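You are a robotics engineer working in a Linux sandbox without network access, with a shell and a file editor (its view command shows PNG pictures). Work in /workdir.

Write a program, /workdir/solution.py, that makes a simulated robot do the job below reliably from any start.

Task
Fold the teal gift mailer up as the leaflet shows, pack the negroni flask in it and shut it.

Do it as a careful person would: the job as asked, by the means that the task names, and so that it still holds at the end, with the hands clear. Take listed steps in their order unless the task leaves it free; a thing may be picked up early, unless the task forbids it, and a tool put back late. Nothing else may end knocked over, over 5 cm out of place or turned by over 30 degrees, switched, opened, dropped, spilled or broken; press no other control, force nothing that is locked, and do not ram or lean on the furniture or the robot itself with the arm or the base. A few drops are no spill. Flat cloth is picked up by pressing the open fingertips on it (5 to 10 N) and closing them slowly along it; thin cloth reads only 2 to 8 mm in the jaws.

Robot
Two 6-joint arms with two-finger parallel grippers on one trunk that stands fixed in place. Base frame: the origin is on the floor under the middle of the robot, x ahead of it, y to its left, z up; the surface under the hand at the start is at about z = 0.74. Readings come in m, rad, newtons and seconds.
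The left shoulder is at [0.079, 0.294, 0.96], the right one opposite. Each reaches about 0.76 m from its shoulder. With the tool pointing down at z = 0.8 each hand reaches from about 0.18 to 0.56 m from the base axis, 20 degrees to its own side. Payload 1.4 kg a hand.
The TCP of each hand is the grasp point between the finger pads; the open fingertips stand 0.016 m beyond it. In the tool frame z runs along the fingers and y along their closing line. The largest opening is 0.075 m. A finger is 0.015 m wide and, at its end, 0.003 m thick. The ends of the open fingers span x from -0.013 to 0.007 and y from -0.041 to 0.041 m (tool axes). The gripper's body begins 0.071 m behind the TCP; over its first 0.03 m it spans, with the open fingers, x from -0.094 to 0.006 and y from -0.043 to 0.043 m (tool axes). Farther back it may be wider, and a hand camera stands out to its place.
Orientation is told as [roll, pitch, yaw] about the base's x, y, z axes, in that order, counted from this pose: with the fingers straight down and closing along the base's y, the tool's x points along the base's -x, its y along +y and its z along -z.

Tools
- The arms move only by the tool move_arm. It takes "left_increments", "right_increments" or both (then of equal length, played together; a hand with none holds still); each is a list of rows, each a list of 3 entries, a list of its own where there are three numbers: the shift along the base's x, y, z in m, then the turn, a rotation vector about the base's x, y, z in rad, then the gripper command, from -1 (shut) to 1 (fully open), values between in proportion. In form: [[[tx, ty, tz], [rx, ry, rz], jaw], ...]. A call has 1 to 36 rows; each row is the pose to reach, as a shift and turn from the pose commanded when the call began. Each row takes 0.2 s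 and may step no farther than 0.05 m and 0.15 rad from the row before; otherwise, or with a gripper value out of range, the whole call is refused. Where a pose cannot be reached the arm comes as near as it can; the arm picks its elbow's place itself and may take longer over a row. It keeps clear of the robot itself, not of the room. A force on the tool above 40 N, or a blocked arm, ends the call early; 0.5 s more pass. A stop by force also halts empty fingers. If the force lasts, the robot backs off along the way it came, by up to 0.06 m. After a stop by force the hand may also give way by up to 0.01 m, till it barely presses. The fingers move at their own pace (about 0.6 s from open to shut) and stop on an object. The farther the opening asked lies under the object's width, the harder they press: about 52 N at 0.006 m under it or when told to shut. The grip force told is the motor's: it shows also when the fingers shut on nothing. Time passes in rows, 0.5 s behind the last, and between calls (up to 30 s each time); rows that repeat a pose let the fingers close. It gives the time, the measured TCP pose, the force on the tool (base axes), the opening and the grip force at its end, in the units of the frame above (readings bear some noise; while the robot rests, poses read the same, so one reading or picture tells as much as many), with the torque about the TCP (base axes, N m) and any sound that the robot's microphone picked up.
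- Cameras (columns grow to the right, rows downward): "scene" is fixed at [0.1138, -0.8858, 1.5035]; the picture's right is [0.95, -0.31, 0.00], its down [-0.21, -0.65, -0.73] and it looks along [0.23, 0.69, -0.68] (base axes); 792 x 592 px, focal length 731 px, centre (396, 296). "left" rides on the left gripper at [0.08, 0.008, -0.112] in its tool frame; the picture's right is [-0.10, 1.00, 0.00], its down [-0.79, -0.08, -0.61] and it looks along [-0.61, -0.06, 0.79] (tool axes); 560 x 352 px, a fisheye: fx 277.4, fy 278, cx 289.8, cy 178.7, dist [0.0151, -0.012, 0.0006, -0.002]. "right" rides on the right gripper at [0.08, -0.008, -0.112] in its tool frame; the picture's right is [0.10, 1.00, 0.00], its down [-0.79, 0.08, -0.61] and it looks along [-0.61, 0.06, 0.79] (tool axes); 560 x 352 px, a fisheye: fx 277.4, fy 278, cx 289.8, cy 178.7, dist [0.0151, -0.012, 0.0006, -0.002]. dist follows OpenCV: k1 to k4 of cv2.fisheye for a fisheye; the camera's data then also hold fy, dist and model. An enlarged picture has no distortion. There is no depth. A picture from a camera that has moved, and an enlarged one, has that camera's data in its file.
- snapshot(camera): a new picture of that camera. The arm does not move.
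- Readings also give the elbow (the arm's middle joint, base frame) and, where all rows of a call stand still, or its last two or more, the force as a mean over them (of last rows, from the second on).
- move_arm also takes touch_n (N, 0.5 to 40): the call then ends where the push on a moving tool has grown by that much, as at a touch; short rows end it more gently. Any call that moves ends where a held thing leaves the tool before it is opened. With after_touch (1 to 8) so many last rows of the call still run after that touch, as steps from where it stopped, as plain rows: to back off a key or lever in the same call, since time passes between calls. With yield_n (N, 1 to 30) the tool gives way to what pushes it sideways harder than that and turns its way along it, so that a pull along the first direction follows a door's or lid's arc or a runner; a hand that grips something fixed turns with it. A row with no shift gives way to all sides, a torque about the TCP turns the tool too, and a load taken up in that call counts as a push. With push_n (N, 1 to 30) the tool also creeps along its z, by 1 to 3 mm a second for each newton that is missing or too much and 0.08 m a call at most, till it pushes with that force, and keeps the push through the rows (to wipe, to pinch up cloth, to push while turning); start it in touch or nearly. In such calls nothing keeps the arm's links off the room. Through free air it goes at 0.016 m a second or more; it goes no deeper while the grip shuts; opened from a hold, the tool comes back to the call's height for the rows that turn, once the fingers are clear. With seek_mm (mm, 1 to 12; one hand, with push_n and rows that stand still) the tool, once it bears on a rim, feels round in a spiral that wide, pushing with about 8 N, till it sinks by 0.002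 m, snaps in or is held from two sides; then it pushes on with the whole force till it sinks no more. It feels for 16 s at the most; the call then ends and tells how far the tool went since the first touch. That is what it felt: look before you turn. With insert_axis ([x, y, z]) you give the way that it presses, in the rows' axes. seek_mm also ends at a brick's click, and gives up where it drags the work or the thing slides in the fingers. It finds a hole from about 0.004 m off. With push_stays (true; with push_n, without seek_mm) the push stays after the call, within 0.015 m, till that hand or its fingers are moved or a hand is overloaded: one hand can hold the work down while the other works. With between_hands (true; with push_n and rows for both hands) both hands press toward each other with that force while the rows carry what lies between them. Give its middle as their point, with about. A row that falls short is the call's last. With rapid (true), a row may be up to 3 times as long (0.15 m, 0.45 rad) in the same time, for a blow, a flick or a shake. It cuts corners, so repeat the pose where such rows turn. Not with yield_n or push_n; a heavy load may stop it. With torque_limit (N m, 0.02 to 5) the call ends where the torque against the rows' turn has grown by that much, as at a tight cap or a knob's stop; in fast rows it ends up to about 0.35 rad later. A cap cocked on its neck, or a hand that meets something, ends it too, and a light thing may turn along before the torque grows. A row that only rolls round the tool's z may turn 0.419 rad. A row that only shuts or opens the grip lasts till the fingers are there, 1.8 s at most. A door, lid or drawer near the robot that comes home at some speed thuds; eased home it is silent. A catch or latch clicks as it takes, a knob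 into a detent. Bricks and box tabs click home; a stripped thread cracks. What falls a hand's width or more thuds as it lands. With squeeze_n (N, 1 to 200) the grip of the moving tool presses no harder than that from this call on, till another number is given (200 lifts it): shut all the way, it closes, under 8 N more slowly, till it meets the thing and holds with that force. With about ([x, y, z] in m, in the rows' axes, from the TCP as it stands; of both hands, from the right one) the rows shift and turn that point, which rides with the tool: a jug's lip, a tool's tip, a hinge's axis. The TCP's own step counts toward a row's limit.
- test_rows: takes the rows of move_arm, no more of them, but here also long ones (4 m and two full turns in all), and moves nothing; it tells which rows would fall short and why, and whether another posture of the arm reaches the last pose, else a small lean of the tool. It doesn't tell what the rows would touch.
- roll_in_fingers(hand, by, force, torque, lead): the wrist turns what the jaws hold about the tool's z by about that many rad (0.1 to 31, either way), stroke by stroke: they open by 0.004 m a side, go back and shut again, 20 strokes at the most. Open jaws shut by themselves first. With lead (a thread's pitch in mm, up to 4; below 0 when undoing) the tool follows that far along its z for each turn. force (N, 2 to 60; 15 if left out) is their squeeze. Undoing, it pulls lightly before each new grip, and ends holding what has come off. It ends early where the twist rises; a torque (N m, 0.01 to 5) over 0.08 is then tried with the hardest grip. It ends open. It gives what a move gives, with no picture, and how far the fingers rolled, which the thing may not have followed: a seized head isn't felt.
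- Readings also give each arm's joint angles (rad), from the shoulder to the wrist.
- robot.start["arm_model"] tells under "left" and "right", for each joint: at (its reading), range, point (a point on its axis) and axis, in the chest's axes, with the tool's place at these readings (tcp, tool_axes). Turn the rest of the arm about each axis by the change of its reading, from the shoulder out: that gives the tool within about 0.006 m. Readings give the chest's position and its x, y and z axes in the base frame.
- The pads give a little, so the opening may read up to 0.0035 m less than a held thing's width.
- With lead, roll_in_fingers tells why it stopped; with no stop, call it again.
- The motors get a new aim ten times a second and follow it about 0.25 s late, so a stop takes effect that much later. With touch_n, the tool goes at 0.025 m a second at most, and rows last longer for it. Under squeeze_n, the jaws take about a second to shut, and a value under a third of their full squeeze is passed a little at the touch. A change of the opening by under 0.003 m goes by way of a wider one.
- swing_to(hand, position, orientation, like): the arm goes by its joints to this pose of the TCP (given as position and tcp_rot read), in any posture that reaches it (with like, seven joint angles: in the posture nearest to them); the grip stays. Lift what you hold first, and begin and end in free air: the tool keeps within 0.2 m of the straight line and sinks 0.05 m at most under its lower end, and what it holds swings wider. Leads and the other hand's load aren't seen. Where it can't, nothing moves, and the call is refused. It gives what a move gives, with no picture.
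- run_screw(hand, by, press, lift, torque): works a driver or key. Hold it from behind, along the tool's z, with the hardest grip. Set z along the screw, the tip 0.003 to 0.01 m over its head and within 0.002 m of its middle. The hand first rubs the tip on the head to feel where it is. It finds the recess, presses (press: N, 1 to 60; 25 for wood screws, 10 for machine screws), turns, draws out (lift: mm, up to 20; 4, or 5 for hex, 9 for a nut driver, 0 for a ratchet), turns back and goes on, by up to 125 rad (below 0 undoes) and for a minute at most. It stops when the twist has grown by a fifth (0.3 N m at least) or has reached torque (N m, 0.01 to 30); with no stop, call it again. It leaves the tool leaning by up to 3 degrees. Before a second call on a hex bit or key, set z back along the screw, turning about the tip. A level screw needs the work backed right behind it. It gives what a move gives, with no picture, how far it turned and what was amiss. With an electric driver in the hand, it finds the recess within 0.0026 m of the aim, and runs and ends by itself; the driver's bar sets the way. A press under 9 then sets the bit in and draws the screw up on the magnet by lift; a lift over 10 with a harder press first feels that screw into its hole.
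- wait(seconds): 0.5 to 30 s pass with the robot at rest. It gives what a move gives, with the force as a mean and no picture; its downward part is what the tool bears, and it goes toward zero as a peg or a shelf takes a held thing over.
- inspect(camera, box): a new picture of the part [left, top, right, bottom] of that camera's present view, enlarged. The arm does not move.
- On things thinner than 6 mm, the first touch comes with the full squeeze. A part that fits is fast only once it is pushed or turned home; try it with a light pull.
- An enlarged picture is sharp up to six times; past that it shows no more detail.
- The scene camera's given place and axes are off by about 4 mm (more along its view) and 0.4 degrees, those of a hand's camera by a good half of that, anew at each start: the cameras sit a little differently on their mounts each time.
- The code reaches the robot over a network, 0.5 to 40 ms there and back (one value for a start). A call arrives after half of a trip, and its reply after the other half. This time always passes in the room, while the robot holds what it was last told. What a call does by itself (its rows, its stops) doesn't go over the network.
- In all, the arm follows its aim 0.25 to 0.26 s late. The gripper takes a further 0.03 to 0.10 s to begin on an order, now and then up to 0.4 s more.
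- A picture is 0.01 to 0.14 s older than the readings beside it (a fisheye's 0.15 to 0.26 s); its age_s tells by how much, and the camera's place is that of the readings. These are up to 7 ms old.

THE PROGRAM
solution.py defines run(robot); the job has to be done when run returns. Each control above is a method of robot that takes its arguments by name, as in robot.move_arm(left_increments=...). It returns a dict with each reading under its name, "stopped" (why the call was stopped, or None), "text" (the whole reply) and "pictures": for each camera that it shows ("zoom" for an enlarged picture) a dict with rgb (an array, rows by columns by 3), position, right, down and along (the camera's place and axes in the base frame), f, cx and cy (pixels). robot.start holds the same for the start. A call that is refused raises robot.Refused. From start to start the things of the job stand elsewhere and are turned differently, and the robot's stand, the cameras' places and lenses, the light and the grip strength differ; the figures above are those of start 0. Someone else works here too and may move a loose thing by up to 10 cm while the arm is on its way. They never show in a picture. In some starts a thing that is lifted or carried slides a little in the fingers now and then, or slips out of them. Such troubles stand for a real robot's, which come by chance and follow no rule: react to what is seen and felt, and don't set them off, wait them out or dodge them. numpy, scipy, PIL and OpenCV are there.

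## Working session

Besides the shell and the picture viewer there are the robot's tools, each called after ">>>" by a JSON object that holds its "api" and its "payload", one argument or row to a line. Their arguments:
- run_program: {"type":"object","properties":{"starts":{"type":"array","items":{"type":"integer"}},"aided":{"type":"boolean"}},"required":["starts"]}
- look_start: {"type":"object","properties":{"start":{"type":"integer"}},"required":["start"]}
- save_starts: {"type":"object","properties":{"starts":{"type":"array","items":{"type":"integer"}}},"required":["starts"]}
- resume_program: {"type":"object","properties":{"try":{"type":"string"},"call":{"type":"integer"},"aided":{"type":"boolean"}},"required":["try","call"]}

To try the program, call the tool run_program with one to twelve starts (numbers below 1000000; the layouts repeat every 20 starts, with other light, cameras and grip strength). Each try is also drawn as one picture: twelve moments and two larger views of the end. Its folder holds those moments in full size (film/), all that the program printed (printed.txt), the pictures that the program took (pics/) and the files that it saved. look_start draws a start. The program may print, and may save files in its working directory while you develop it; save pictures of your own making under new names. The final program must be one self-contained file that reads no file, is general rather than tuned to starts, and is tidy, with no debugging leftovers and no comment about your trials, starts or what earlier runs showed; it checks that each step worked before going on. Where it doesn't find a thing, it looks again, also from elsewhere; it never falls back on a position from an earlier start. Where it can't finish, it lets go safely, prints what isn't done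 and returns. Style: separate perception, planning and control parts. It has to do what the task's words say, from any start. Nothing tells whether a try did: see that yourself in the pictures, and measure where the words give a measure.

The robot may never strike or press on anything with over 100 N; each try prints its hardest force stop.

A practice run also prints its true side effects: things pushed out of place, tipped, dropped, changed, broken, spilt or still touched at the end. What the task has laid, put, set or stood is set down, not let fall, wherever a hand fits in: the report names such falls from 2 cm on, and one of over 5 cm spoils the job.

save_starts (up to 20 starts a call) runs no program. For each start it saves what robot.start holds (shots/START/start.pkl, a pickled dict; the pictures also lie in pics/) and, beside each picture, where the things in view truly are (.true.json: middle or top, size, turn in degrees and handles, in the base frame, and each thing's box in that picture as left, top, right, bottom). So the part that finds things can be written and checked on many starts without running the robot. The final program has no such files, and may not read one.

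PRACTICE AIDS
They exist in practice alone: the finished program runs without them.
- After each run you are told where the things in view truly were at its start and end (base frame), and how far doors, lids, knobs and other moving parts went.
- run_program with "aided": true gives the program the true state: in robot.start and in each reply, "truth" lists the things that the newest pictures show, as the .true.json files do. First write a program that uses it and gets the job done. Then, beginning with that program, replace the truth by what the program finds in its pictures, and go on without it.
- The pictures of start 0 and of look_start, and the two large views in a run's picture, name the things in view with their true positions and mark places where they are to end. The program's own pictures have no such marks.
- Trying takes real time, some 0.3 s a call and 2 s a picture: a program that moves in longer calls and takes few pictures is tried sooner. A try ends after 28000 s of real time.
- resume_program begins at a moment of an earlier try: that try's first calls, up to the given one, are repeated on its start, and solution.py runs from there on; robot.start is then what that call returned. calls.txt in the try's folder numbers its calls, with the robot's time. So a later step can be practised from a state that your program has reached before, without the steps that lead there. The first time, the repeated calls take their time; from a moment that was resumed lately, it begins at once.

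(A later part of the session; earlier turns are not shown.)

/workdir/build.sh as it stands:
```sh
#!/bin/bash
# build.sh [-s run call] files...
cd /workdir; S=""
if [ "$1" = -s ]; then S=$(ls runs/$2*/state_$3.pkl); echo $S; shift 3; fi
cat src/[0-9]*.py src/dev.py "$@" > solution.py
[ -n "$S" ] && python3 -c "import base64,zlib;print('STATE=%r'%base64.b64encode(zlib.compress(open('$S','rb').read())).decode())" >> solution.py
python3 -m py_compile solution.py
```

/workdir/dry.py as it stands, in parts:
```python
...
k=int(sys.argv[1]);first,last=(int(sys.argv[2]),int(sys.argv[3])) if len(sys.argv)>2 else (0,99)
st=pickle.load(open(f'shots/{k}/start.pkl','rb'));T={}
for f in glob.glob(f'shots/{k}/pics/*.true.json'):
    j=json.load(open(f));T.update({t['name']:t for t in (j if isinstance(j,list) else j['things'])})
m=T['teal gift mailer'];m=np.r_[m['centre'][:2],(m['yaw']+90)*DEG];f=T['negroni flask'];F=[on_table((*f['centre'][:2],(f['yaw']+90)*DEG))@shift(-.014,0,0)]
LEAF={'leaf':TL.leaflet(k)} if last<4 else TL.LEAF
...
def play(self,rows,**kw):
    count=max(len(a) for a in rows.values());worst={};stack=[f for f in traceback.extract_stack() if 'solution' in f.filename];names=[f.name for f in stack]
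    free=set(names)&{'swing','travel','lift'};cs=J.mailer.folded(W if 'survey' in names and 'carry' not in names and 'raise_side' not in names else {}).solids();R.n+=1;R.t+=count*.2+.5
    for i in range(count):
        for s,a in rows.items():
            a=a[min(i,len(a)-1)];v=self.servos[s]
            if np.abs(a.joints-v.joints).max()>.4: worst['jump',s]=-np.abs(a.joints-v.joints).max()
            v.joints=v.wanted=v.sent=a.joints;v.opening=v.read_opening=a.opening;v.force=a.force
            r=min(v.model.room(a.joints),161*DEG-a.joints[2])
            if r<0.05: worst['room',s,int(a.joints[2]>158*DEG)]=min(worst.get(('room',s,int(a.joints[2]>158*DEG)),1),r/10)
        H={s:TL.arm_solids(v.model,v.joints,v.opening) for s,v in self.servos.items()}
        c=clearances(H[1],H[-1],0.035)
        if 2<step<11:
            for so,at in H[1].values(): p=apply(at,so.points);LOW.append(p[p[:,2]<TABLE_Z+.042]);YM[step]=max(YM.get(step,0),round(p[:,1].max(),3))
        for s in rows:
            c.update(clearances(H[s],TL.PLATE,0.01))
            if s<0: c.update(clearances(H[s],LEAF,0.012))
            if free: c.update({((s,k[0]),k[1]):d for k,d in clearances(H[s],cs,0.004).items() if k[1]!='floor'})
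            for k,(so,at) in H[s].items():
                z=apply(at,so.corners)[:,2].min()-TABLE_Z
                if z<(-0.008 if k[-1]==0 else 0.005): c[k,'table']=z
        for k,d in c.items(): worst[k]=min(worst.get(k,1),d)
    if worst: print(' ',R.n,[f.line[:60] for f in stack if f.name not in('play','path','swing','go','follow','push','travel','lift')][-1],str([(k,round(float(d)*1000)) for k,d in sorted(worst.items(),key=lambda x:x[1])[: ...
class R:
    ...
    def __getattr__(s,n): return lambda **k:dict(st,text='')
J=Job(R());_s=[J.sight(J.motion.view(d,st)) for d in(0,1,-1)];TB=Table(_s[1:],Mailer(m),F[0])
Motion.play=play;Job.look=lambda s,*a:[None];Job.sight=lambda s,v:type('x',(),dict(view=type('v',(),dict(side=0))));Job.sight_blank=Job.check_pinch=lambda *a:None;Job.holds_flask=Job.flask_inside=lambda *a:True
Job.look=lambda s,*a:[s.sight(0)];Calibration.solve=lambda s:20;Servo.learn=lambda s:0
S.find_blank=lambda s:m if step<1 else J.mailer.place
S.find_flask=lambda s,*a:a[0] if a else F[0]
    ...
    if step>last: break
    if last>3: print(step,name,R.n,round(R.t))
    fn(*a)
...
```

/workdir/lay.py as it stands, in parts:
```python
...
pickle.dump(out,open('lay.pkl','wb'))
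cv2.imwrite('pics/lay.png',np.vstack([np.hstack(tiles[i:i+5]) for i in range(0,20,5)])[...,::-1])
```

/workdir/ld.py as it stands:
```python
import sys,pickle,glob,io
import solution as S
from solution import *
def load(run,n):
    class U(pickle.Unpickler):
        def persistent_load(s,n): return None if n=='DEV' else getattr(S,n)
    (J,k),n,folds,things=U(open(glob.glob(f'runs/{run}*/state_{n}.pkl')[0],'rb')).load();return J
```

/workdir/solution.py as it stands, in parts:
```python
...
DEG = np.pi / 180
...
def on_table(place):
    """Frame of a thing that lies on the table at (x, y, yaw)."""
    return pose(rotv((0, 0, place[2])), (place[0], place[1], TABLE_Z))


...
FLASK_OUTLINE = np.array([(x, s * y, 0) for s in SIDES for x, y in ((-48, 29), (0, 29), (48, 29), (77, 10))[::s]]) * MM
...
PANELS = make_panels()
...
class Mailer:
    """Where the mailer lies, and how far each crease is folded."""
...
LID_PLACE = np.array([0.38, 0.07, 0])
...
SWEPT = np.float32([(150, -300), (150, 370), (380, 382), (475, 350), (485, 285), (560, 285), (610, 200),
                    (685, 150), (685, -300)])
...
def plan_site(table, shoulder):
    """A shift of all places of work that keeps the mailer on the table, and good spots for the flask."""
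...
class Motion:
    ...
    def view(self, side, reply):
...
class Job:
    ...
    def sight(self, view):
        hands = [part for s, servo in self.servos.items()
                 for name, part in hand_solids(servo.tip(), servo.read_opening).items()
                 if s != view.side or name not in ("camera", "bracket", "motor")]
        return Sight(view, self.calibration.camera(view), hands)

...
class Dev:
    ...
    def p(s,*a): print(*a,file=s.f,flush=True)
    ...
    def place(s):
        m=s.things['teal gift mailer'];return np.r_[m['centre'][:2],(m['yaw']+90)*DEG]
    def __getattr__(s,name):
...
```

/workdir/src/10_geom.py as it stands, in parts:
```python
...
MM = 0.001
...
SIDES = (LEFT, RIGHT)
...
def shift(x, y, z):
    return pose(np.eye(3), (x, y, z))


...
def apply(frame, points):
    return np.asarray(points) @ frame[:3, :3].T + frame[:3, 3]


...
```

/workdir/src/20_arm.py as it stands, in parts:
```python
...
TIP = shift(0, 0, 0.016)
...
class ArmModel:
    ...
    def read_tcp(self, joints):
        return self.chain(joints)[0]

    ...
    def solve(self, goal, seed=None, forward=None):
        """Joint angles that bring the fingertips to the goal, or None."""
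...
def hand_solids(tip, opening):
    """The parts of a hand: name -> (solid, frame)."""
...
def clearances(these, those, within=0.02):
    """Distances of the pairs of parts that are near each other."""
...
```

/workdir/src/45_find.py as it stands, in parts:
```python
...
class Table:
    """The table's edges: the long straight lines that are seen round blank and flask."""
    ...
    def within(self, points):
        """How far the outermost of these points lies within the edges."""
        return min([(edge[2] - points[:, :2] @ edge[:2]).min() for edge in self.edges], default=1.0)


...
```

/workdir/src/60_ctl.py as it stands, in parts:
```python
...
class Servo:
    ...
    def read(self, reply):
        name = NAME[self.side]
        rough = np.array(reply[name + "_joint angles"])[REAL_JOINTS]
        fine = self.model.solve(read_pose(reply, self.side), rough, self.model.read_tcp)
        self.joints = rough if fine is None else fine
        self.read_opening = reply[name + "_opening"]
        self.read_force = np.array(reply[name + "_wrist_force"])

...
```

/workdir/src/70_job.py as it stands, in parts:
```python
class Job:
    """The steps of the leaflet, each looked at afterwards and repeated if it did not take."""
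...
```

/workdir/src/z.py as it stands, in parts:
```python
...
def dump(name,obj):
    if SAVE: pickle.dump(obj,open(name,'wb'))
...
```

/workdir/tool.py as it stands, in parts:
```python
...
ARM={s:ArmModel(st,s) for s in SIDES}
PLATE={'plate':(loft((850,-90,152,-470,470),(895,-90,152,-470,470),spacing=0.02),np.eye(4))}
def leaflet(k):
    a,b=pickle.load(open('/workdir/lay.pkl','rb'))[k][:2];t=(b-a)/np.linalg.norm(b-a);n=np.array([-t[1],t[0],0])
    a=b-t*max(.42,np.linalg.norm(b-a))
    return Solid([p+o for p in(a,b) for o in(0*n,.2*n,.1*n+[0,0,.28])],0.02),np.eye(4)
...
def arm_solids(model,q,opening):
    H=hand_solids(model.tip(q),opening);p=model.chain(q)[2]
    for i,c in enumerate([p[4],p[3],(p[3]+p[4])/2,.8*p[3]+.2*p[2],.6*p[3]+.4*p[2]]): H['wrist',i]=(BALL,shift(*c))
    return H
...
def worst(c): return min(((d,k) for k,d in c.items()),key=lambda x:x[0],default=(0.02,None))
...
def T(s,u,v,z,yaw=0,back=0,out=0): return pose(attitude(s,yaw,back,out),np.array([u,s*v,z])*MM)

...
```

```bash
cd /workdir; cat > a2.py <<'EOF'
from tool import *
out,s0=pickle.load(open('runs/085_start0/tr.pkl','rb'));R=[];Bd=[]
for Tt,o,text in out:
    m=re.search(r"left hand would fall short: row 2 \(row 2: the arm would meet (the other arm|the robot's body); short by ([\d.]+) m and ([\d.]+)",text)
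    if not m or 'right hand' in text: continue
    a,b=Tt[1];d=(a-b)[:3,3];d/=np.linalg.norm(d);tip=shift(*d*float(m[2]))@b
    q=ARM[1].solve(tip)
    if q is None: continue
    H=arm_solids(ARM[1],q,(o[1]+1)*.0375)
    if 'other' in m[1]:
        q2=ARM[-1].solve(Tt[-1][1]);H2=arm_solids(ARM[-1],q2,(o[-1]+1)*.0375);c=clearances(H,H2,.08)
        w=lambda f:worst({k:v for k,v in c.items() if f(k)}|{None:.099})
        n=lambda k:sum(x[0]=='wrist' for x in k)
        R.append((w(lambda k:n(k)==0),w(lambda k:n(k)==1),w(lambda k:n(k)==2),o,m[3]))
    else:
        P={k:apply(at,so.corners) for k,(so,at) in H.items()};k=min(P,key=lambda k:P[k][:,0].min())
        Bd.append((P[k][P[k][:,0].argmin()]/MM,k,worst(clearances(H,PLATE,.1)),m[3]))
for r in sorted(R,key=lambda r:r[0][0])[::3]: print(' | '.join('%.0f %s'%(d/MM,str(k).replace("'",'')) for d,k in r[:3]),list(r[3].values()),r[4])
for b in sorted(Bd,key=lambda b:b[0][2]): print(b[0].round(),b[1],round(b[2][0]/MM),b[2][1],b[3])
EOF
python3 a2.py
```

```text
-30 (camera, motor) | 7 (camera, (wrist, 0)) | 36 ((wrist, 4), (wrist, 0)) [1.0, 1.0] 0.0
-21 (rail, motor) | 6 ((wrist, 0), motor) | 23 ((wrist, 0), (wrist, 0)) [0.3, -1.0] 0.0
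-13 (rail, (finger, 1, 2)) | 20 (rail, (wrist, 0)) | 18 ((wrist, 0), (wrist, 0)) [-1.0, 1.0] 0.0
-13 (rail, (finger, 1, 2)) | 11 ((wrist, 0), rail) | 17 ((wrist, 0), (wrist, 0)) [0.3, 0.3] 0.0
-13 ((finger, -1, 1), rail) | -1 ((finger, -1, 3), (wrist, 0)) | 27 ((wrist, 0), (wrist, 2)) [1.0, -1.0] 0.0
-13 (rail, rail) | 5 ((wrist, 0), motor) | 24 ((wrist, 0), (wrist, 2)) [1.0, 0.3] 0.0
-13 ((finger, 1, 2), rail) | 18 ((wrist, 0), camera) | 32 ((wrist, 0), (wrist, 1)) [0.3, 0.3] 0.0
-13 (rail, (finger, 1, 3)) | 10 ((wrist, 0), motor) | 20 ((wrist, 0), (wrist, 0)) [-1.0, 0.3] 0.0
-13 ((finger, -1, 1), rail) | 8 ((finger, -1, 2), (wrist, 0)) | 28 ((wrist, 0), (wrist, 2)) [1.0, 1.0] 0.0
-13 (rail, rail) | 7 ((wrist, 0), rail) | 24 ((wrist, 0), (wrist, 0)) [1.0, 1.0] 0.0
-12 (rail, rail) | 16 ((wrist, 0), rail) | 20 ((wrist, 0), (wrist, 0)) [1.0, -1.0] 0.0
-12 ((finger, -1, 3), camera) | 25 ((wrist, 0), motor) | 38 ((wrist, 0), (wrist, 1)) [0.3, 1.0] 0.0
-10 ((finger, -1, 3), rail) | 21 (rail, (wrist, 0)) | 20 ((wrist, 0), (wrist, 2)) [1.0, 1.0] 0.0
-7 (rail, motor) | 7 (rail, (wrist, 0)) | 30 ((wrist, 0), (wrist, 0)) [-1.0, -1.0] 0.0
-7 ((finger, -1, 0), (finger, 1, 2)) | 19 ((finger, -1, 3), (wrist, 0)) | 68 ((wrist, 0), (wrist, 0)) [1.0, 1.0] 0.0
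-6 ((finger, -1, 2), rail) | 9 (rail, (wrist, 0)) | 18 ((wrist, 0), (wrist, 0)) [-1.0, 0.3] 0.0
-5 (rail, rail) | 6 (rail, (wrist, 0)) | 23 ((wrist, 0), (wrist, 0)) [-1.0, -1.0] 0.0
-5 (rail, (finger, 1, 2)) | 5 ((wrist, 0), rail) | 22 ((wrist, 0), (wrist, 0)) [0.3, 1.0] 0.0
-2 (rail, rail) | 14 ((wrist, 0), motor) | 12 ((wrist, 0), (wrist, 0)) [-1.0, -1.0] 0.0
1 ((finger, -1, 2), rail) | 25 ((finger, 1, 2), (wrist, 0)) | 32 ((wrist, 0), (wrist, 0)) [0.3, -1.0] 0.0
3 (rail, rail) | 26 ((wrist, 0), rail) | 31 ((wrist, 2), (wrist, 0)) [-1.0, -1.0] 0.0
5 (rail, rail) | 19 (rail, (wrist, 0)) | 24 ((wrist, 0), (wrist, 0)) [0.3, -1.0] 0.0
5 ((finger, -1, 2), rail) | -10 ((wrist, 0), camera) | 71 ((wrist, 0), (wrist, 4)) [0.3, 0.3] 0.0
6 (motor, (finger, 1, 2)) | 3 ((wrist, 0), rail) | 32 ((wrist, 1), (wrist, 0)) [0.3, 0.3] 0.0
7 (rail, rail) | 9 ((wrist, 0), rail) | 29 ((wrist, 2), (wrist, 0)) [0.3, -1.0] 0.0
8 (rail, (finger, -1, 2)) | 49 (rail, (wrist, 0)) | 34 ((wrist, 0), (wrist, 0)) [-1.0, 0.3] 0.0
9 ((finger, -1, 3), (finger, -1, 2)) | 43 (motor, (wrist, 0)) | 24 ((wrist, 0), (wrist, 0)) [1.0, -1.0] 0.0
11 ((finger, -1, 0), (finger, 1, 2)) | 35 ((finger, -1, 2), (wrist, 0)) | 99 None [0.3, -1.0] 0.0
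14 ((finger, -1, 2), rail) | 13 ((finger, -1, 3), (wrist, 0)) | 27 ((wrist, 0), (wrist, 2)) [1.0, 0.3] 0.0
18 ((finger, -1, 3), rail) | 13 (rail, (wrist, 0)) | 27 ((wrist, 0), (wrist, 0)) [1.0, -1.0] 0.0
29 ((finger, -1, 2), rail) | 27 ((wrist, 0), rail) | 20 ((wrist, 0), (wrist, 0)) [0.3, -1.0] 0.0
30 (rail, rail) | 24 (rail, (wrist, 0)) | 33 ((wrist, 0), (wrist, 2)) [-1.0, 1.0] 0.0
[159. 249. 873.] camera 7 ('camera', 'plate') 0.0
[160. 212. 881.] camera 8 ('camera', 'plate') 0.0
[124. 296. 972.] camera 56 ('camera', 'plate') 0.0
[ 91. 171. 993.] camera 22 (('finger', -1, 1), 'plate') 0.0
[ 108.  273. 1019.] camera 49 (('finger', 1, 2), 'plate') 0.0
[ 159.  245. 1064.] ('wrist', 4) 7 ('camera', 'plate') 0.0
[ 121.  264. 1083.] ('wrist', 4) 14 ('camera', 'plate') 0.0
[ 106.  252. 1084.] ('wrist', 4) 19 ('rail', 'plate') 0.0
[ 159.  312. 1091.] ('wrist', 4) 8 ('camera', 'plate') 0.0
[ 154.  191. 1102.] ('wrist', 4) 8 ('camera', 'plate') 0.0
[ 134.  280. 1104.] ('wrist', 4) -5 ('camera', 'plate') 0.0
[ 131.  248. 1104.] ('wrist', 4) 2 ('camera', 'plate') 0.0
[  87.  299. 1114.] ('wrist', 4) -7 ('camera', 'plate') 0.0
[  99.  204. 1117.] ('wrist', 4) 18 ('rail', 'plate') 0.0
[  93.  246. 1126.] ('wrist', 4) -21 ('camera', 'plate') 0.0
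[ 121.  265. 1127.] ('wrist', 4) 9 ('rail', 'plate') 0.0
[  62.  235. 1127.] ('wrist', 4) 4 ('rail', 'plate') 0.0
[  81.  317. 1131.] ('wrist', 4) -9 ('camera', 'plate') 0.0
[ 107.  231. 1131.] ('wrist', 4) 6 ('rail', 'plate') 0.0
[  97.  322. 1137.] ('wrist', 4) -17 ('camera', 'plate') 0.0
[  84.  306. 1138.] ('wrist', 4) 5 ('camera', 'plate') 0.0
[  43.  282. 1139.] ('wrist', 4) 13 ('camera', 'plate') 0.0
[  32.  294. 1140.] ('wrist', 4) 31 ('rail', 'plate') 0.0
[  29.  296. 1141.] ('wrist', 4) 16 ('camera', 'plate') 0.0
[  76.  298. 1149.] ('wrist', 4) 26 ('rail', 'plate') 0.0
[  78.  295. 1154.] ('wrist', 4) 37 ('camera', 'plate') 0.0
[  52.  280. 1158.] ('wrist', 4) 33 (('finger', -1, 2), 'plate') 0.0
[  39.  301. 1158.] ('wrist', 4) 8 (('finger', -1, 0), 'plate') 0.0
[  42.  286. 1167.] ('wrist', 4) 32 (('finger', -1, 0), 'plate') 0.0
```

```bash
cd /workdir; cat > e.py <<'EOF'
s=open('dry.py').read()
s=s.replace("c=clearances(H[1],H[-1],0.035)","c=clearances(H[1],H[-1],0.012);c.update({'WW':min(clearances(*[{k:x for k,x in H[d].items() if k[0]=='wrist'} for d in SIDES],0.07).values(),default=1)});c={k:d for k,d in c.items() if d<.058}")
s=s.replace("c.update(clearances(H[s],TL.PLATE,0.01))","v=self.servos[s];c.update(clearances(hand_solids(v.model.read_tcp(v.joints)@TIP,v.opening),TL.PLATE,0.022))")
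s=s.replace("J=Job(R())\nfor step","""J=Job(R())
if os.environ.get('COR'):
    for d,c in pickle.load(open('cors.pkl','rb'))[os.environ['COR']].items(): J.arms[d].correction=c
for step""")
s=s.replace("if last>3: print(step,name,R.n,round(R.t))","pass").replace("if worst: print(' ',R.n,","if worst and step>=first: print(step,R.n,")
open('dry.py','w').write(s)
EOF
python3 e.py; ./build.sh src/z.py; cat > cors.py <<'EOF'
from ld import *
C={}
for d in sorted(glob.glob('runs/08[0-9]_start*')+glob.glob('runs/09*')+glob.glob('runs/1*')):
    ns=sorted(int(f.split('_')[-1][:-4]) for f in glob.glob(d+'/state_*.pkl'))
    if len(ns)>3 and ns[0]<20:
        try: J=load(d[5:]+'/../'+d[5:-1]+'['+d[-1]+']/../'+d[5:],ns[3]) if 0 else None
        except Exception: pass
        class U(pickle.Unpickler):
            def persistent_load(s,n): return None if n=='DEV' else getattr(S,n)
        J=U(open(f'{d}/state_{ns[3]}.pkl','rb')).load()[0][0];C[d.split('start')[1]]={s:J.arms[s].correction for s in SIDES}
pickle.dump(C,open('cors.pkl','wb'));print(list(C))
EOF
python3 cors.py; ./build.sh; time python3 dry.py 0 | cut -c1-170; echo; COR=6 python3 dry.py 0 | grep -E 'WW|plate' | cut -c1-170
```

```text
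['0', '1', '12', '19', '3', '4', '6', '7']
  take pitch 0 roll 0
3 29 self.motion.swing({LEFT: left.moved(middle), RIGHT: right.mo [(((finger, -1, 2), (leaf, 5)), 10)]
4 41 self.go({LEFT: stroke.fork()}, 0.04) [((camera, plate), 12)]
4 42 self.go({LEFT: [stroke.clamp()] * 2}) [((camera, plate), 12)]
4 45 self.go({LEFT: stroke.rise()}, 0.05, 0.5) [((camera, plate), 18)]
7 94 self.travel({side: come}) [((room, 1, 1), 2)]
8 112 self.travel({side: come}) [((motor, (leaf, 14)), 11), ((camera, plate), 12)]
8 121 self.travel({side: come}) [((camera, plate), 13), ((motor, plate), 16)]
9 156 self.push({side: raising}) [(WW, 45)]
9 157 self.motion.path({side: [Aim(shift(x, 0, z) @ now.tip, openi [(WW, 32)]
9 158 self.go({side: [ear_prop(side, wall, angle, *key) for key in [(WW, 48)]
9 159 self.go({side: [ear_prop(side, wall, part).pressing(8) for p [(WW, 45)]
9 160 self.motion.path({side: [Aim(shift(x, 0, z) @ now.tip, openi [(WW, 48)]
9 161 self.go({side: [ear_prop(side, wall, angle, *key) for key in [(WW, 56)]
9 162 self.go({side: [ear_prop(side, wall, part).pressing(8) for p [(WW, 47)]
9 163 self.push({side: [roll_push(side, 90, *key) for key in ((130 [(WW, 48)]
9 164 self.push({side: [roll_push(side, 90, *key) for key in ((130 [(WW, 49)]
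9 165 self.push({side: [roll_pinch(side, 20, 32), roll_pinch(side, [(WW, 47)]
9 166 self.push({side: [roll_pinch(side, 20, 32), roll_pinch(side, [(WW, 47)]
9 167 self.go({side: [roll_pinch(side, 10, opening) for opening in [(WW, 53)]
9 183 self.go({side: [aim(side, u, 89.8, z, (0, -22, 0), opening) [(WW, 54)]
9 184 self.motion.path({side: [Aim(shift(x, 0, z) @ now.tip, openi [(WW, 55)]
10 191 self.travel({side: [aim(side, -25, 200, 110, (0, -16, 15), 3 [(((1, (finger, 1, 2)), (wing, 1)), 3), (((1, (finger, 1, 2)), lid), 3)]
10 211 self.push({side: raising}) [(WW, 47)]
10 212 self.push({side: [roll_push(side, 90, *key) for key in ((130 [(WW, 45)]
10 213 self.push({side: [roll_push(side, 90, *key) for key in ((130 [(WW, 45)]
10 214 self.push({side: [roll_pinch(side, 20, 32), roll_pinch(side, [(WW, 38)]
10 215 self.push({side: [roll_pinch(side, 20, 32), roll_pinch(side, [(WW, 32)]
10 216 self.go({side: [roll_pinch(side, 10, opening) for opening in [(WW, 38)]
10 217 self.go({side: [roll_pinch(side, 10, opening) for opening in [(WW, 43)]
10 218 self.go({side: [roll_pinch(side, 10, opening) for opening in [(WW, 43)]
10 219 self.go({side: [roll_pinch(side, 10, 0)] * 5}, squeeze_n=squ [(WW, 45)]
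10 220 self.go({side: [roll_pinch(side, z, 0).pressing(share * sque [(WW, 44)]
10 221 self.go({side: [roll_pinch(side, z, 13) for z in (6, 6, 6, 1 [(WW, 44)]
10 222 self.go({side: [roll_pinch(side, 10, 0)] * 2}) [(WW, 45)]
10 223 self.go({side: [roll_pinch(side, 10, 0)] * 5}, squeeze_n=squ [(WW, 45)]
10 224 self.go({side: [roll_pinch(side, z, 0).pressing(share * sque [(WW, 44)]
10 225 self.go({side: [roll_pinch(side, z, 13) for z in (6, 6, 6, 1 [(WW, 44)]
10 226 self.go({side: [roll_pinch(side, 10, 0)] * 2}) [(WW, 45)]
10 227 self.go({side: [roll_pinch(side, 10, 0)] * 5}, squeeze_n=squ [(WW, 45)]
10 228 self.go({side: [roll_pinch(side, z, 0).pressing(share * sque [(WW, 44)]
10 229 self.go({side: [roll_pinch(side, z, 13) for z in (6, 6, 6, 1 [(WW, 44)]
10 230 self.go({side: [roll_pinch(side, 10, 0)] * 2}) [(WW, 45)]
10 231 self.go({side: [roll_pinch(side, 4, 0).pressing(10)] * 5}, s [(WW, 44)]
10 232 self.go({side: [aim(side, u, 89.8, z, (0, -22, 0), opening) [(WW, 44)]
10 233 self.motion.path({side: [Aim(shift(x, 0, z) @ now.tip, openi [(WW, 45)]
10 234 self.go({side: [above, near] + [on.pressing(10)] * 8 + [abov [(WW, 48)]
  take pitch 0 roll 0
12 253 self.go({side: [wing_pinch(side, start, opening) for opening [((camera, (leaf, 14)), 11)]
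12 254 self.go(wing_turn(side, self.mailer, place, zip(angles, np.l [((camera, plate), 14)]
15 299 self.lift(RIGHT, 60) [(((-1, (finger, -1, 0)), (outer, -1)), 2), (((-1, (finger, -1, 0)), (top, -1)), 2)]
dry done 0 300 514 [ 0. -0.  0.] [378.3  55.5] 90 [(91, 497)]

4 41 self.go({LEFT: stroke.fork()}, 0.04) [((camera, plate), 9)]
4 42 self.go({LEFT: [stroke.clamp()] * 2}) [((camera, plate), 9)]
4 45 self.go({LEFT: stroke.rise()}, 0.05, 0.5) [((camera, plate), 15)]
8 112 self.travel({side: come}) [((motor, (leaf, 14)), 11), ((camera, plate), 12)]
8 121 self.travel({side: come}) [((motor, plate), 16), ((camera, plate), 16)]
8 131 self.swing({s: lookout(s, self.packed).moved(shift(0, 0, ris [((camera, plate), 21)]
9 156 self.push({side: raising}) [(WW, 36)]
9 157 self.motion.path({side: [Aim(shift(x, 0, z) @ now.tip, openi [(WW, 24)]
9 158 self.go({side: [ear_prop(side, wall, angle, *key) for key in [(WW, 41)]
9 159 self.go({side: [ear_prop(side, wall, part).pressing(8) for p [(WW, 37)]
9 160 self.motion.path({side: [Aim(shift(x, 0, z) @ now.tip, openi [(WW, 39)]
9 161 self.go({side: [ear_prop(side, wall, angle, *key) for key in [(WW, 49)]
9 162 self.go({side: [ear_prop(side, wall, part).pressing(8) for p [(WW, 38)]
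9 163 self.push({side: [roll_push(side, 90, *key) for key in ((130 [(WW, 39)]
9 164 self.push({side: [roll_push(side, 90, *key) for key in ((130 [(WW, 40)]
9 165 self.push({side: [roll_pinch(side, 20, 32), roll_pinch(side, [(WW, 39)]
9 166 self.push({side: [roll_pinch(side, 20, 32), roll_pinch(side, [(WW, 39)]
9 167 self.go({side: [roll_pinch(side, 10, opening) for opening in [(WW, 45)]
9 168 self.go({side: [roll_pinch(side, 10, opening) for opening in [(WW, 51)]
9 169 self.go({side: [roll_pinch(side, 10, opening) for opening in [(WW, 51)]
9 170 self.go({side: [roll_pinch(side, 10, 0)] * 5}, squeeze_n=squ [(WW, 52)]
9 171 self.go({side: [roll_pinch(side, z, 0).pressing(share * sque [(WW, 52)]
9 172 self.go({side: [roll_pinch(side, z, 13) for z in (6, 6, 6, 1 [(WW, 51)]
9 173 self.go({side: [roll_pinch(side, 10, 0)] * 2}) [(WW, 52)]
9 174 self.go({side: [roll_pinch(side, 10, 0)] * 5}, squeeze_n=squ [(WW, 52)]
9 175 self.go({side: [roll_pinch(side, z, 0).pressing(share * sque [(WW, 52)]
9 176 self.go({side: [roll_pinch(side, z, 13) for z in (6, 6, 6, 1 [(WW, 51)]
9 177 self.go({side: [roll_pinch(side, 10, 0)] * 2}) [(WW, 52)]
9 178 self.go({side: [roll_pinch(side, 10, 0)] * 5}, squeeze_n=squ [(WW, 52)]
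9 179 self.go({side: [roll_pinch(side, z, 0).pressing(share * sque [(WW, 52)]
9 180 self.go({side: [roll_pinch(side, z, 13) for z in (6, 6, 6, 1 [(WW, 51)]
9 181 self.go({side: [roll_pinch(side, 10, 0)] * 2}) [(WW, 52)]
9 182 self.go({side: [roll_pinch(side, 4, 0).pressing(10)] * 5}, s [(WW, 53)]
9 183 self.go({side: [aim(side, u, 89.8, z, (0, -22, 0), opening) [(WW, 46)]
9 184 self.motion.path({side: [Aim(shift(x, 0, z) @ now.tip, openi [(WW, 47)]
9 185 self.go({side: [above, near] + [on.pressing(10)] * 8 + [abov [(WW, 54)]
10 211 self.push({side: raising}) [(WW, 39)]
10 212 self.push({side: [roll_push(side, 90, *key) for key in ((130 [(WW, 37)]
10 213 self.push({side: [roll_push(side, 90, *key) for key in ((130 [(WW, 36)]
10 214 self.push({side: [roll_pinch(side, 20, 32), roll_pinch(side, [(WW, 30)]
10 215 self.push({side: [roll_pinch(side, 20, 32), roll_pinch(side, [(WW, 24)]
10 216 self.go({side: [roll_pinch(side, 10, opening) for opening in [(WW, 29)]
10 217 self.go({side: [roll_pinch(side, 10, opening) for opening in [(WW, 35)]
10 218 self.go({side: [roll_pinch(side, 10, opening) for opening in [(WW, 35)]
10 219 self.go({side: [roll_pinch(side, 10, 0)] * 5}, squeeze_n=squ [(WW, 36)]
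10 220 self.go({side: [roll_pinch(side, z, 0).pressing(share * sque [(WW, 35)]
10 221 self.go({side: [roll_pinch(side, z, 13) for z in (6, 6, 6, 1 [(WW, 35)]
10 222 self.go({side: [roll_pinch(side, 10, 0)] * 2}) [(WW, 36)]
10 223 self.go({side: [roll_pinch(side, 10, 0)] * 5}, squeeze_n=squ [(WW, 36)]
10 224 self.go({side: [roll_pinch(side, z, 0).pressing(share * sque [(WW, 35)]
10 225 self.go({side: [roll_pinch(side, z, 13) for z in (6, 6, 6, 1 [(WW, 35)]
10 226 self.go({side: [roll_pinch(side, 10, 0)] * 2}) [(WW, 36)]
10 227 self.go({side: [roll_pinch(side, 10, 0)] * 5}, squeeze_n=squ [(WW, 36)]
10 228 self.go({side: [roll_pinch(side, z, 0).pressing(share * sque [(WW, 35)]
10 229 self.go({side: [roll_pinch(side, z, 13) for z in (6, 6, 6, 1 [(WW, 35)]
10 230 self.go({side: [roll_pinch(side, 10, 0)] * 2}) [(WW, 36)]
10 231 self.go({side: [roll_pinch(side, 4, 0).pressing(10)] * 5}, s [(WW, 35)]
10 232 self.go({side: [aim(side, u, 89.8, z, (0, -22, 0), opening) [(WW, 35)]
10 233 self.motion.path({side: [Aim(shift(x, 0, z) @ now.tip, openi [(WW, 36)]
10 234 self.go({side: [above, near] + [on.pressing(10)] * 8 + [abov [(WW, 39)]
12 254 self.go(wing_turn(side, self.mailer, place, zip(angles, np.l [((camera, plate), 16)]
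real	0m13.341s
user	0m13.338s
sys	0m0.078s
```

```bash
cd /workdir; sed -n '/#### step 11/,$p' runs/084_start19/dev.txt | cut -c1-230 | head -30; sed -n '/#### step 0/,/#### step 2/p' runs/084_start19/dev.txt | grep -E 'flask [01-]' ; ls runs/084_start19/pics | tail -24 | grep png | tr '\n' ' '
```

```text
#### step 11 pack the flask t=606 real=1052
381 carry>swing>swing  l[-58,27,85] e[-1,-1,0] F[-2,2,0] o35.9 r[-72,255,150] e[-2,-0,0] F[3,0,0] o74.8 |  (386,65,0.0) 
382 carry  l[-54,27,25] e[1,-1,1] F[2,-2,5] o2.2 |  (385,65,-1.0) 
383 carry  l[-55,28,86] e[-1,0,1] F[1,0,-2] o30.2 |  (388,33,0.0) 
384 carry>survey>swing>swing  l[-79,140,135] e[1,-0,0] F[3,-1,0] o74.8 r[-80,141,135] e[-0,1,-0] F[-2,-2,0] o74.8 |  (388,33,0.0) 
## 386 fit (395,34,0.3) front=88 back=87 Lfear=89 Lbear=89 Louter=89 Ltop=87 Linner=93 Rfear=89 Rbear=89 Router=90 Rtop=87 Rinner=93 a=0.92 1s
##   true (7,1,0.3) Rtop=93 Rinner=87
387 swing>swing  l[-72,253,150] e[-2,-2,-0] F[-1,0,-2] o74.8 r[-68,255,150] e[2,0,-0] F[3,0,0] o74.8 |  (388,33,0.0) 
388 take_flask>swing  l[190,268,83] e[-2,0,3] F[-3,0,1] o74.8 |  (388,33,0.0) 
## flask 1 (606,228,180.0)
390 take_flask>swing  l[159,195,92] e[0,1,1] F[-6,0,-1] o74.8 |  (388,33,0.0) 
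## flask 1 (597,210,180.0)
392 take_flask>swing  l[149,175,89] e[-1,-0,-1] F[6,-1,-0] o74.8 |  (388,33,0.0) 
## flask 1 (600,210,180.0)
394 take_flask  l[206,175,44] e[-0,1,3] F[-8,0,0] o74.8 |  (388,33,0.0) 
395 take_flask  l[204,174,14] e[-2,-0,-2] F[0,1,2] o74.8 |  (388,33,0.0) 
396 take_flask  l[207,176,5] e[1,1,-1] F[6,-2,6] o56.7 |  (388,33,0.0) 
397 lay_flask_in  l[-30,206,18] e[-5,1,-2] F[3,-0,-4] o56.7 |  (339,26,33.0) 
## flask 1 None
399 lay_flask_in>set_flask_down>feel_down  l[-28,206,15] e[-3,1,-1] F[-3,-2,-1] o56.7 |  (338,26,34.0) 
400 lay_flask_in>set_flask_down>feel_down  l[-27,205,12] e[-1,0,-1] F[0,0,0] o56.7 |  (338,26,34.0) 
401 lay_flask_in>set_flask_down>feel_down  l[-27,206,9] e[-2,1,-1] F[-1,1,0] o56.7 |  (338,26,34.0) 
402 lay_flask_in>set_flask_down>feel_down  l[-27,205,7] e[-2,0,0] F[-0,-0,0] o56.7 |  (338,26,34.0) 
403 lay_flask_in>set_flask_down>feel_down  l[-26,205,5] e[-1,0,1] F[0,-0,0] o56.7 |  (338,26,34.0) 
404 lay_flask_in>set_flask_down>feel_down  l[-24,204,3] e[1,-1,2] F[-3,1,5] o56.7 |  (338,26,34.0) 
  !! 405 move_arm ['heard: thud']
405 lay_flask_in>set_flask_down  l[-22,203,45] e[2,-1,1] F[1,0,-1] o74.8 |  (336,25,35.0) 
## FAIL 405 pack_flask>lay_flask_in the flask has slid in the fingers
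406 retreat  l[-31,220,101] e[-1,0,1] F[1,-0,-2] o74.8 |  (336,25,36.0) 
407 retreat  r[-78,264,201] e[0,0,2] F[0,0,-2] o74.8 |  (336,25,36.0) 
## flask 1 None
## flask 0 None
## flask -1 None
## flask 1 (625,15,132.3)
## flask 1 (625,16,134.9)
## flask 1 (646,303,179.7)
400_right.png 424_left.png 425_right.png 431_left.png 432_right.png 435_left.png 437_left.png 439_left.png 444_left.png 456_left.png 457_right.png 459_scene.png 
```

```bash
cd /workdir; grep -n "class Table" -A48 src/45_find.py; cat > a3.py <<'EOF'
import solution as S, json, glob
from solution import *
import tool as TL
from PIL import Image
class R:
    Refused=KeyError
tiles=[]
for k in range(20):
    st=pickle.load(open(f'shots/{k}/start.pkl','rb'));T={}
    for f in glob.glob(f'shots/{k}/pics/*.true.json'):
        j=json.load(open(f));T.update({t['name']:t for t in (j if isinstance(j,list) else j['things'])})
    m=T['teal gift mailer'];m=np.r_[m['centre'][:2],(m['yaw']+90)*DEG];f=T['negroni flask'];F=on_table((*f['centre'][:2],(f['yaw']+90)*DEG))@shift(-.014,0,0)
    R.start=st;J=Job(R());_s=[J.sight(J.motion.view(d,st)) for d in(0,1,-1)];TB=Table(_s[1:],Mailer(m),F)
    site,spots=plan_site(TB,J.arms[1].points[0])
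    im=np.full((300,400,3),255,np.uint8);P=lambda p:np.int32(np.c_[200-np.array(p)[:,1]*380,300-np.array(p)[:,0]*380])
    for x in np.arange(0,.8,.012):
        for y in np.arange(-.52,.52,.012):
            if TB.within(np.array([[x,y,.74]]))>0: cv2.circle(im,tuple(map(int,P([[x,y]])[0])),3,(225,215,200),-1)
    cv2.polylines(im,[P(apply(on_table(m),np.c_[p.outline,0*p.outline[:,0]])) for p in PANELS.values()],True,(0,150,150))
    cv2.polylines(im,[P(apply(on_table(LID_PLACE+site),np.c_[PANELS['floor'].outline,np.zeros(4)]))],True,(0,0,0),2)
    cv2.polylines(im,[P(SWEPT*MM+site[:2])],True,(150,150,150))
    cv2.polylines(im,[P(apply(F,FLASK_OUTLINE))],True,(255,0,0),2);cv2.polylines(im,[P(apply(spots[0],FLASK_OUTLINE))],True,(0,0,255),1)
    cv2.polylines(im,[P(TL.leaflet(k)[0].corners[[0,3]])],True,(0,120,0),2)
    cv2.putText(im,str(k),(5,20),0,.7,(0,0,0),2);tiles.append(im);print(k,site/MM,[(round(np.arctan2(e[1],e[0])/DEG),round(e[2]/MM)) for e in TB.edges])
Image.fromarray(np.vstack([np.hstack(tiles[i:i+4]) for i in range(0,20,4)])).save('pics/lay.png')
EOF
python3 a3.py
```

```text
110:class Table:
111-    """The table's edges: the long straight lines that are seen round blank and flask."""
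112-
113-    def __init__(self, sights, mailer, flask):
114-        grid = Grid((0.17, 0.75), (-0.3, 0.68), 0.003)
115-        things = np.array([mailer.place[:2], flask[:2, 3]])
116-        covered = np.zeros(grid.shape, np.uint8)
117-        for outline in [apply(mailer.frame, panel.border) for panel in PANELS.values()] + [apply(flask, FLASK_OUTLINE)]:
118-            cv2.fillPoly(covered, [grid.cells(outline)], 1)
119-        uncovered = cv2.dilate(covered, np.ones((13, 13))) == 0
120-        points, slope = [], []
121-        for sight in sights:
122-            pixels = sight.from_above(grid, shift(0, 0, TABLE_Z))
123-            seen = (cv2.erode(np.uint8(sight.sees(pixels)), np.ones((5, 5))) > 0) & uncovered
124-            light = cv2.GaussianBlur(np.log(sight.view.rgb.mean(2) + 20), (0, 0), 1)
125-            light = cv2.GaussianBlur(cv2.remap(light, pixels, None, cv2.INTER_LINEAR), (0, 0), 1.2)
126-            fine = np.dstack(np.gradient(light)[::-1])
127-            rough = cv2.GaussianBlur(fine.clip(-0.02, 0.02), (0, 0), 5)
128-            points.append(grid.points[seen.ravel(), :2] - things[0])
129-            slope.append(np.where(fine * (fine - rough) > 0, fine - rough, 0)[seen])
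130-        points, slope, lines = np.vstack(points), np.vstack(slope), []
131-        for angle in np.arange(20, 250, 0.5) * DEG:
132-            out = np.array([np.cos(angle), np.sin(angle)])
133-            across, along = slope @ out, np.abs(slope @ (out[1], -out[0]))
134-            lane = np.int32(points @ out / grid.step).clip(0)
135-            seen = np.bincount(lane)
136-            steps = np.abs(np.bincount(lane, np.sign(across) * (np.abs(across) > 0.0025 + 1.5 * along)))
137-            reaches = np.arange(len(seen)) * grid.step + things[0] @ out
138-            clear = (steps > 0.5 * seen) & (steps > 0.12 / grid.step) & (reaches > (things @ out).max() + 0.03)
139-            if clear.any():
140-                lines.append((steps[clear].max(), np.r_[out, reaches[clear].min()]))
141-        lines = [line for _, line in sorted(lines, key=lambda found: -found[0])]
142-        self.edges = lines[:1] + [line for line in lines if abs(line[:2] @ lines[0][:2]) < 0.12][:1]
143-
144-    def within(self, points):
145-        """How far the outermost of these points lies within the edges."""
146-        return min([(edge[2] - points[:, :2] @ edge[:2]).min() for edge in self.edges], default=1.0)
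147-
148-
149-class MailerFit:
150-    """Finds the place and the folds of the partly folded mailer in the hands' views."""
151-
152-    def __init__(self, sights):
153-        self.sights = sights
154-
155-    def coverage(self, mailer):
156-        """Teal pixels within the mailer's outline, less the others there."""
157-        frames = mailer.panel_frames()
158-        points = np.vstack([apply(frames[name], panel.border) for name, panel in PANELS.items()])
0 [ 0. -0.  0.] [(91, 497)]
1 [ 0. -0.  0.] [(94, 471)]
2 [ 0. -0.  0.] [(77, 634)]
3 [ 0. -0.  0.] [(176, -227), (85, 564)]
4 [ 0. -0.  0.] [(95, 384), (-179, -247)]
5 [ 0. -0.  0.] [(92, 546)]
6 [ 0. -0.  0.] [(96, 446), (-178, -190)]
7 [ 0. -0.  0.] [(-176, -173)]
8 [ 0. -0.  0.] [(91, 477), (175, -145)]
9 [ 0. -0.  0.] [(85, 508)]
10 [ 0. -0.  0.] [(94, 446), (180, -189)]
11 [ 0. -0.  0.] [(178, -229), (88, 595)]
12 [ 0. -0.  0.] [(176, -214), (90, 514)]
13 [ 0. -0.  0.] [(92, 483)]
14 [ 0. -0.  0.] [(84, 619)]
15 [ 0. -0.  0.] [(90, 539)]
16 [ 0. -0.  0.] [(178, -274), (95, 445)]
17 [ 0. -0.  0.] [(92, 488), (178, -202)]
18 [ 20. -80.   0.] [(138, -200)]
19 [  5. -20.   0.] [(132, -118)]
```

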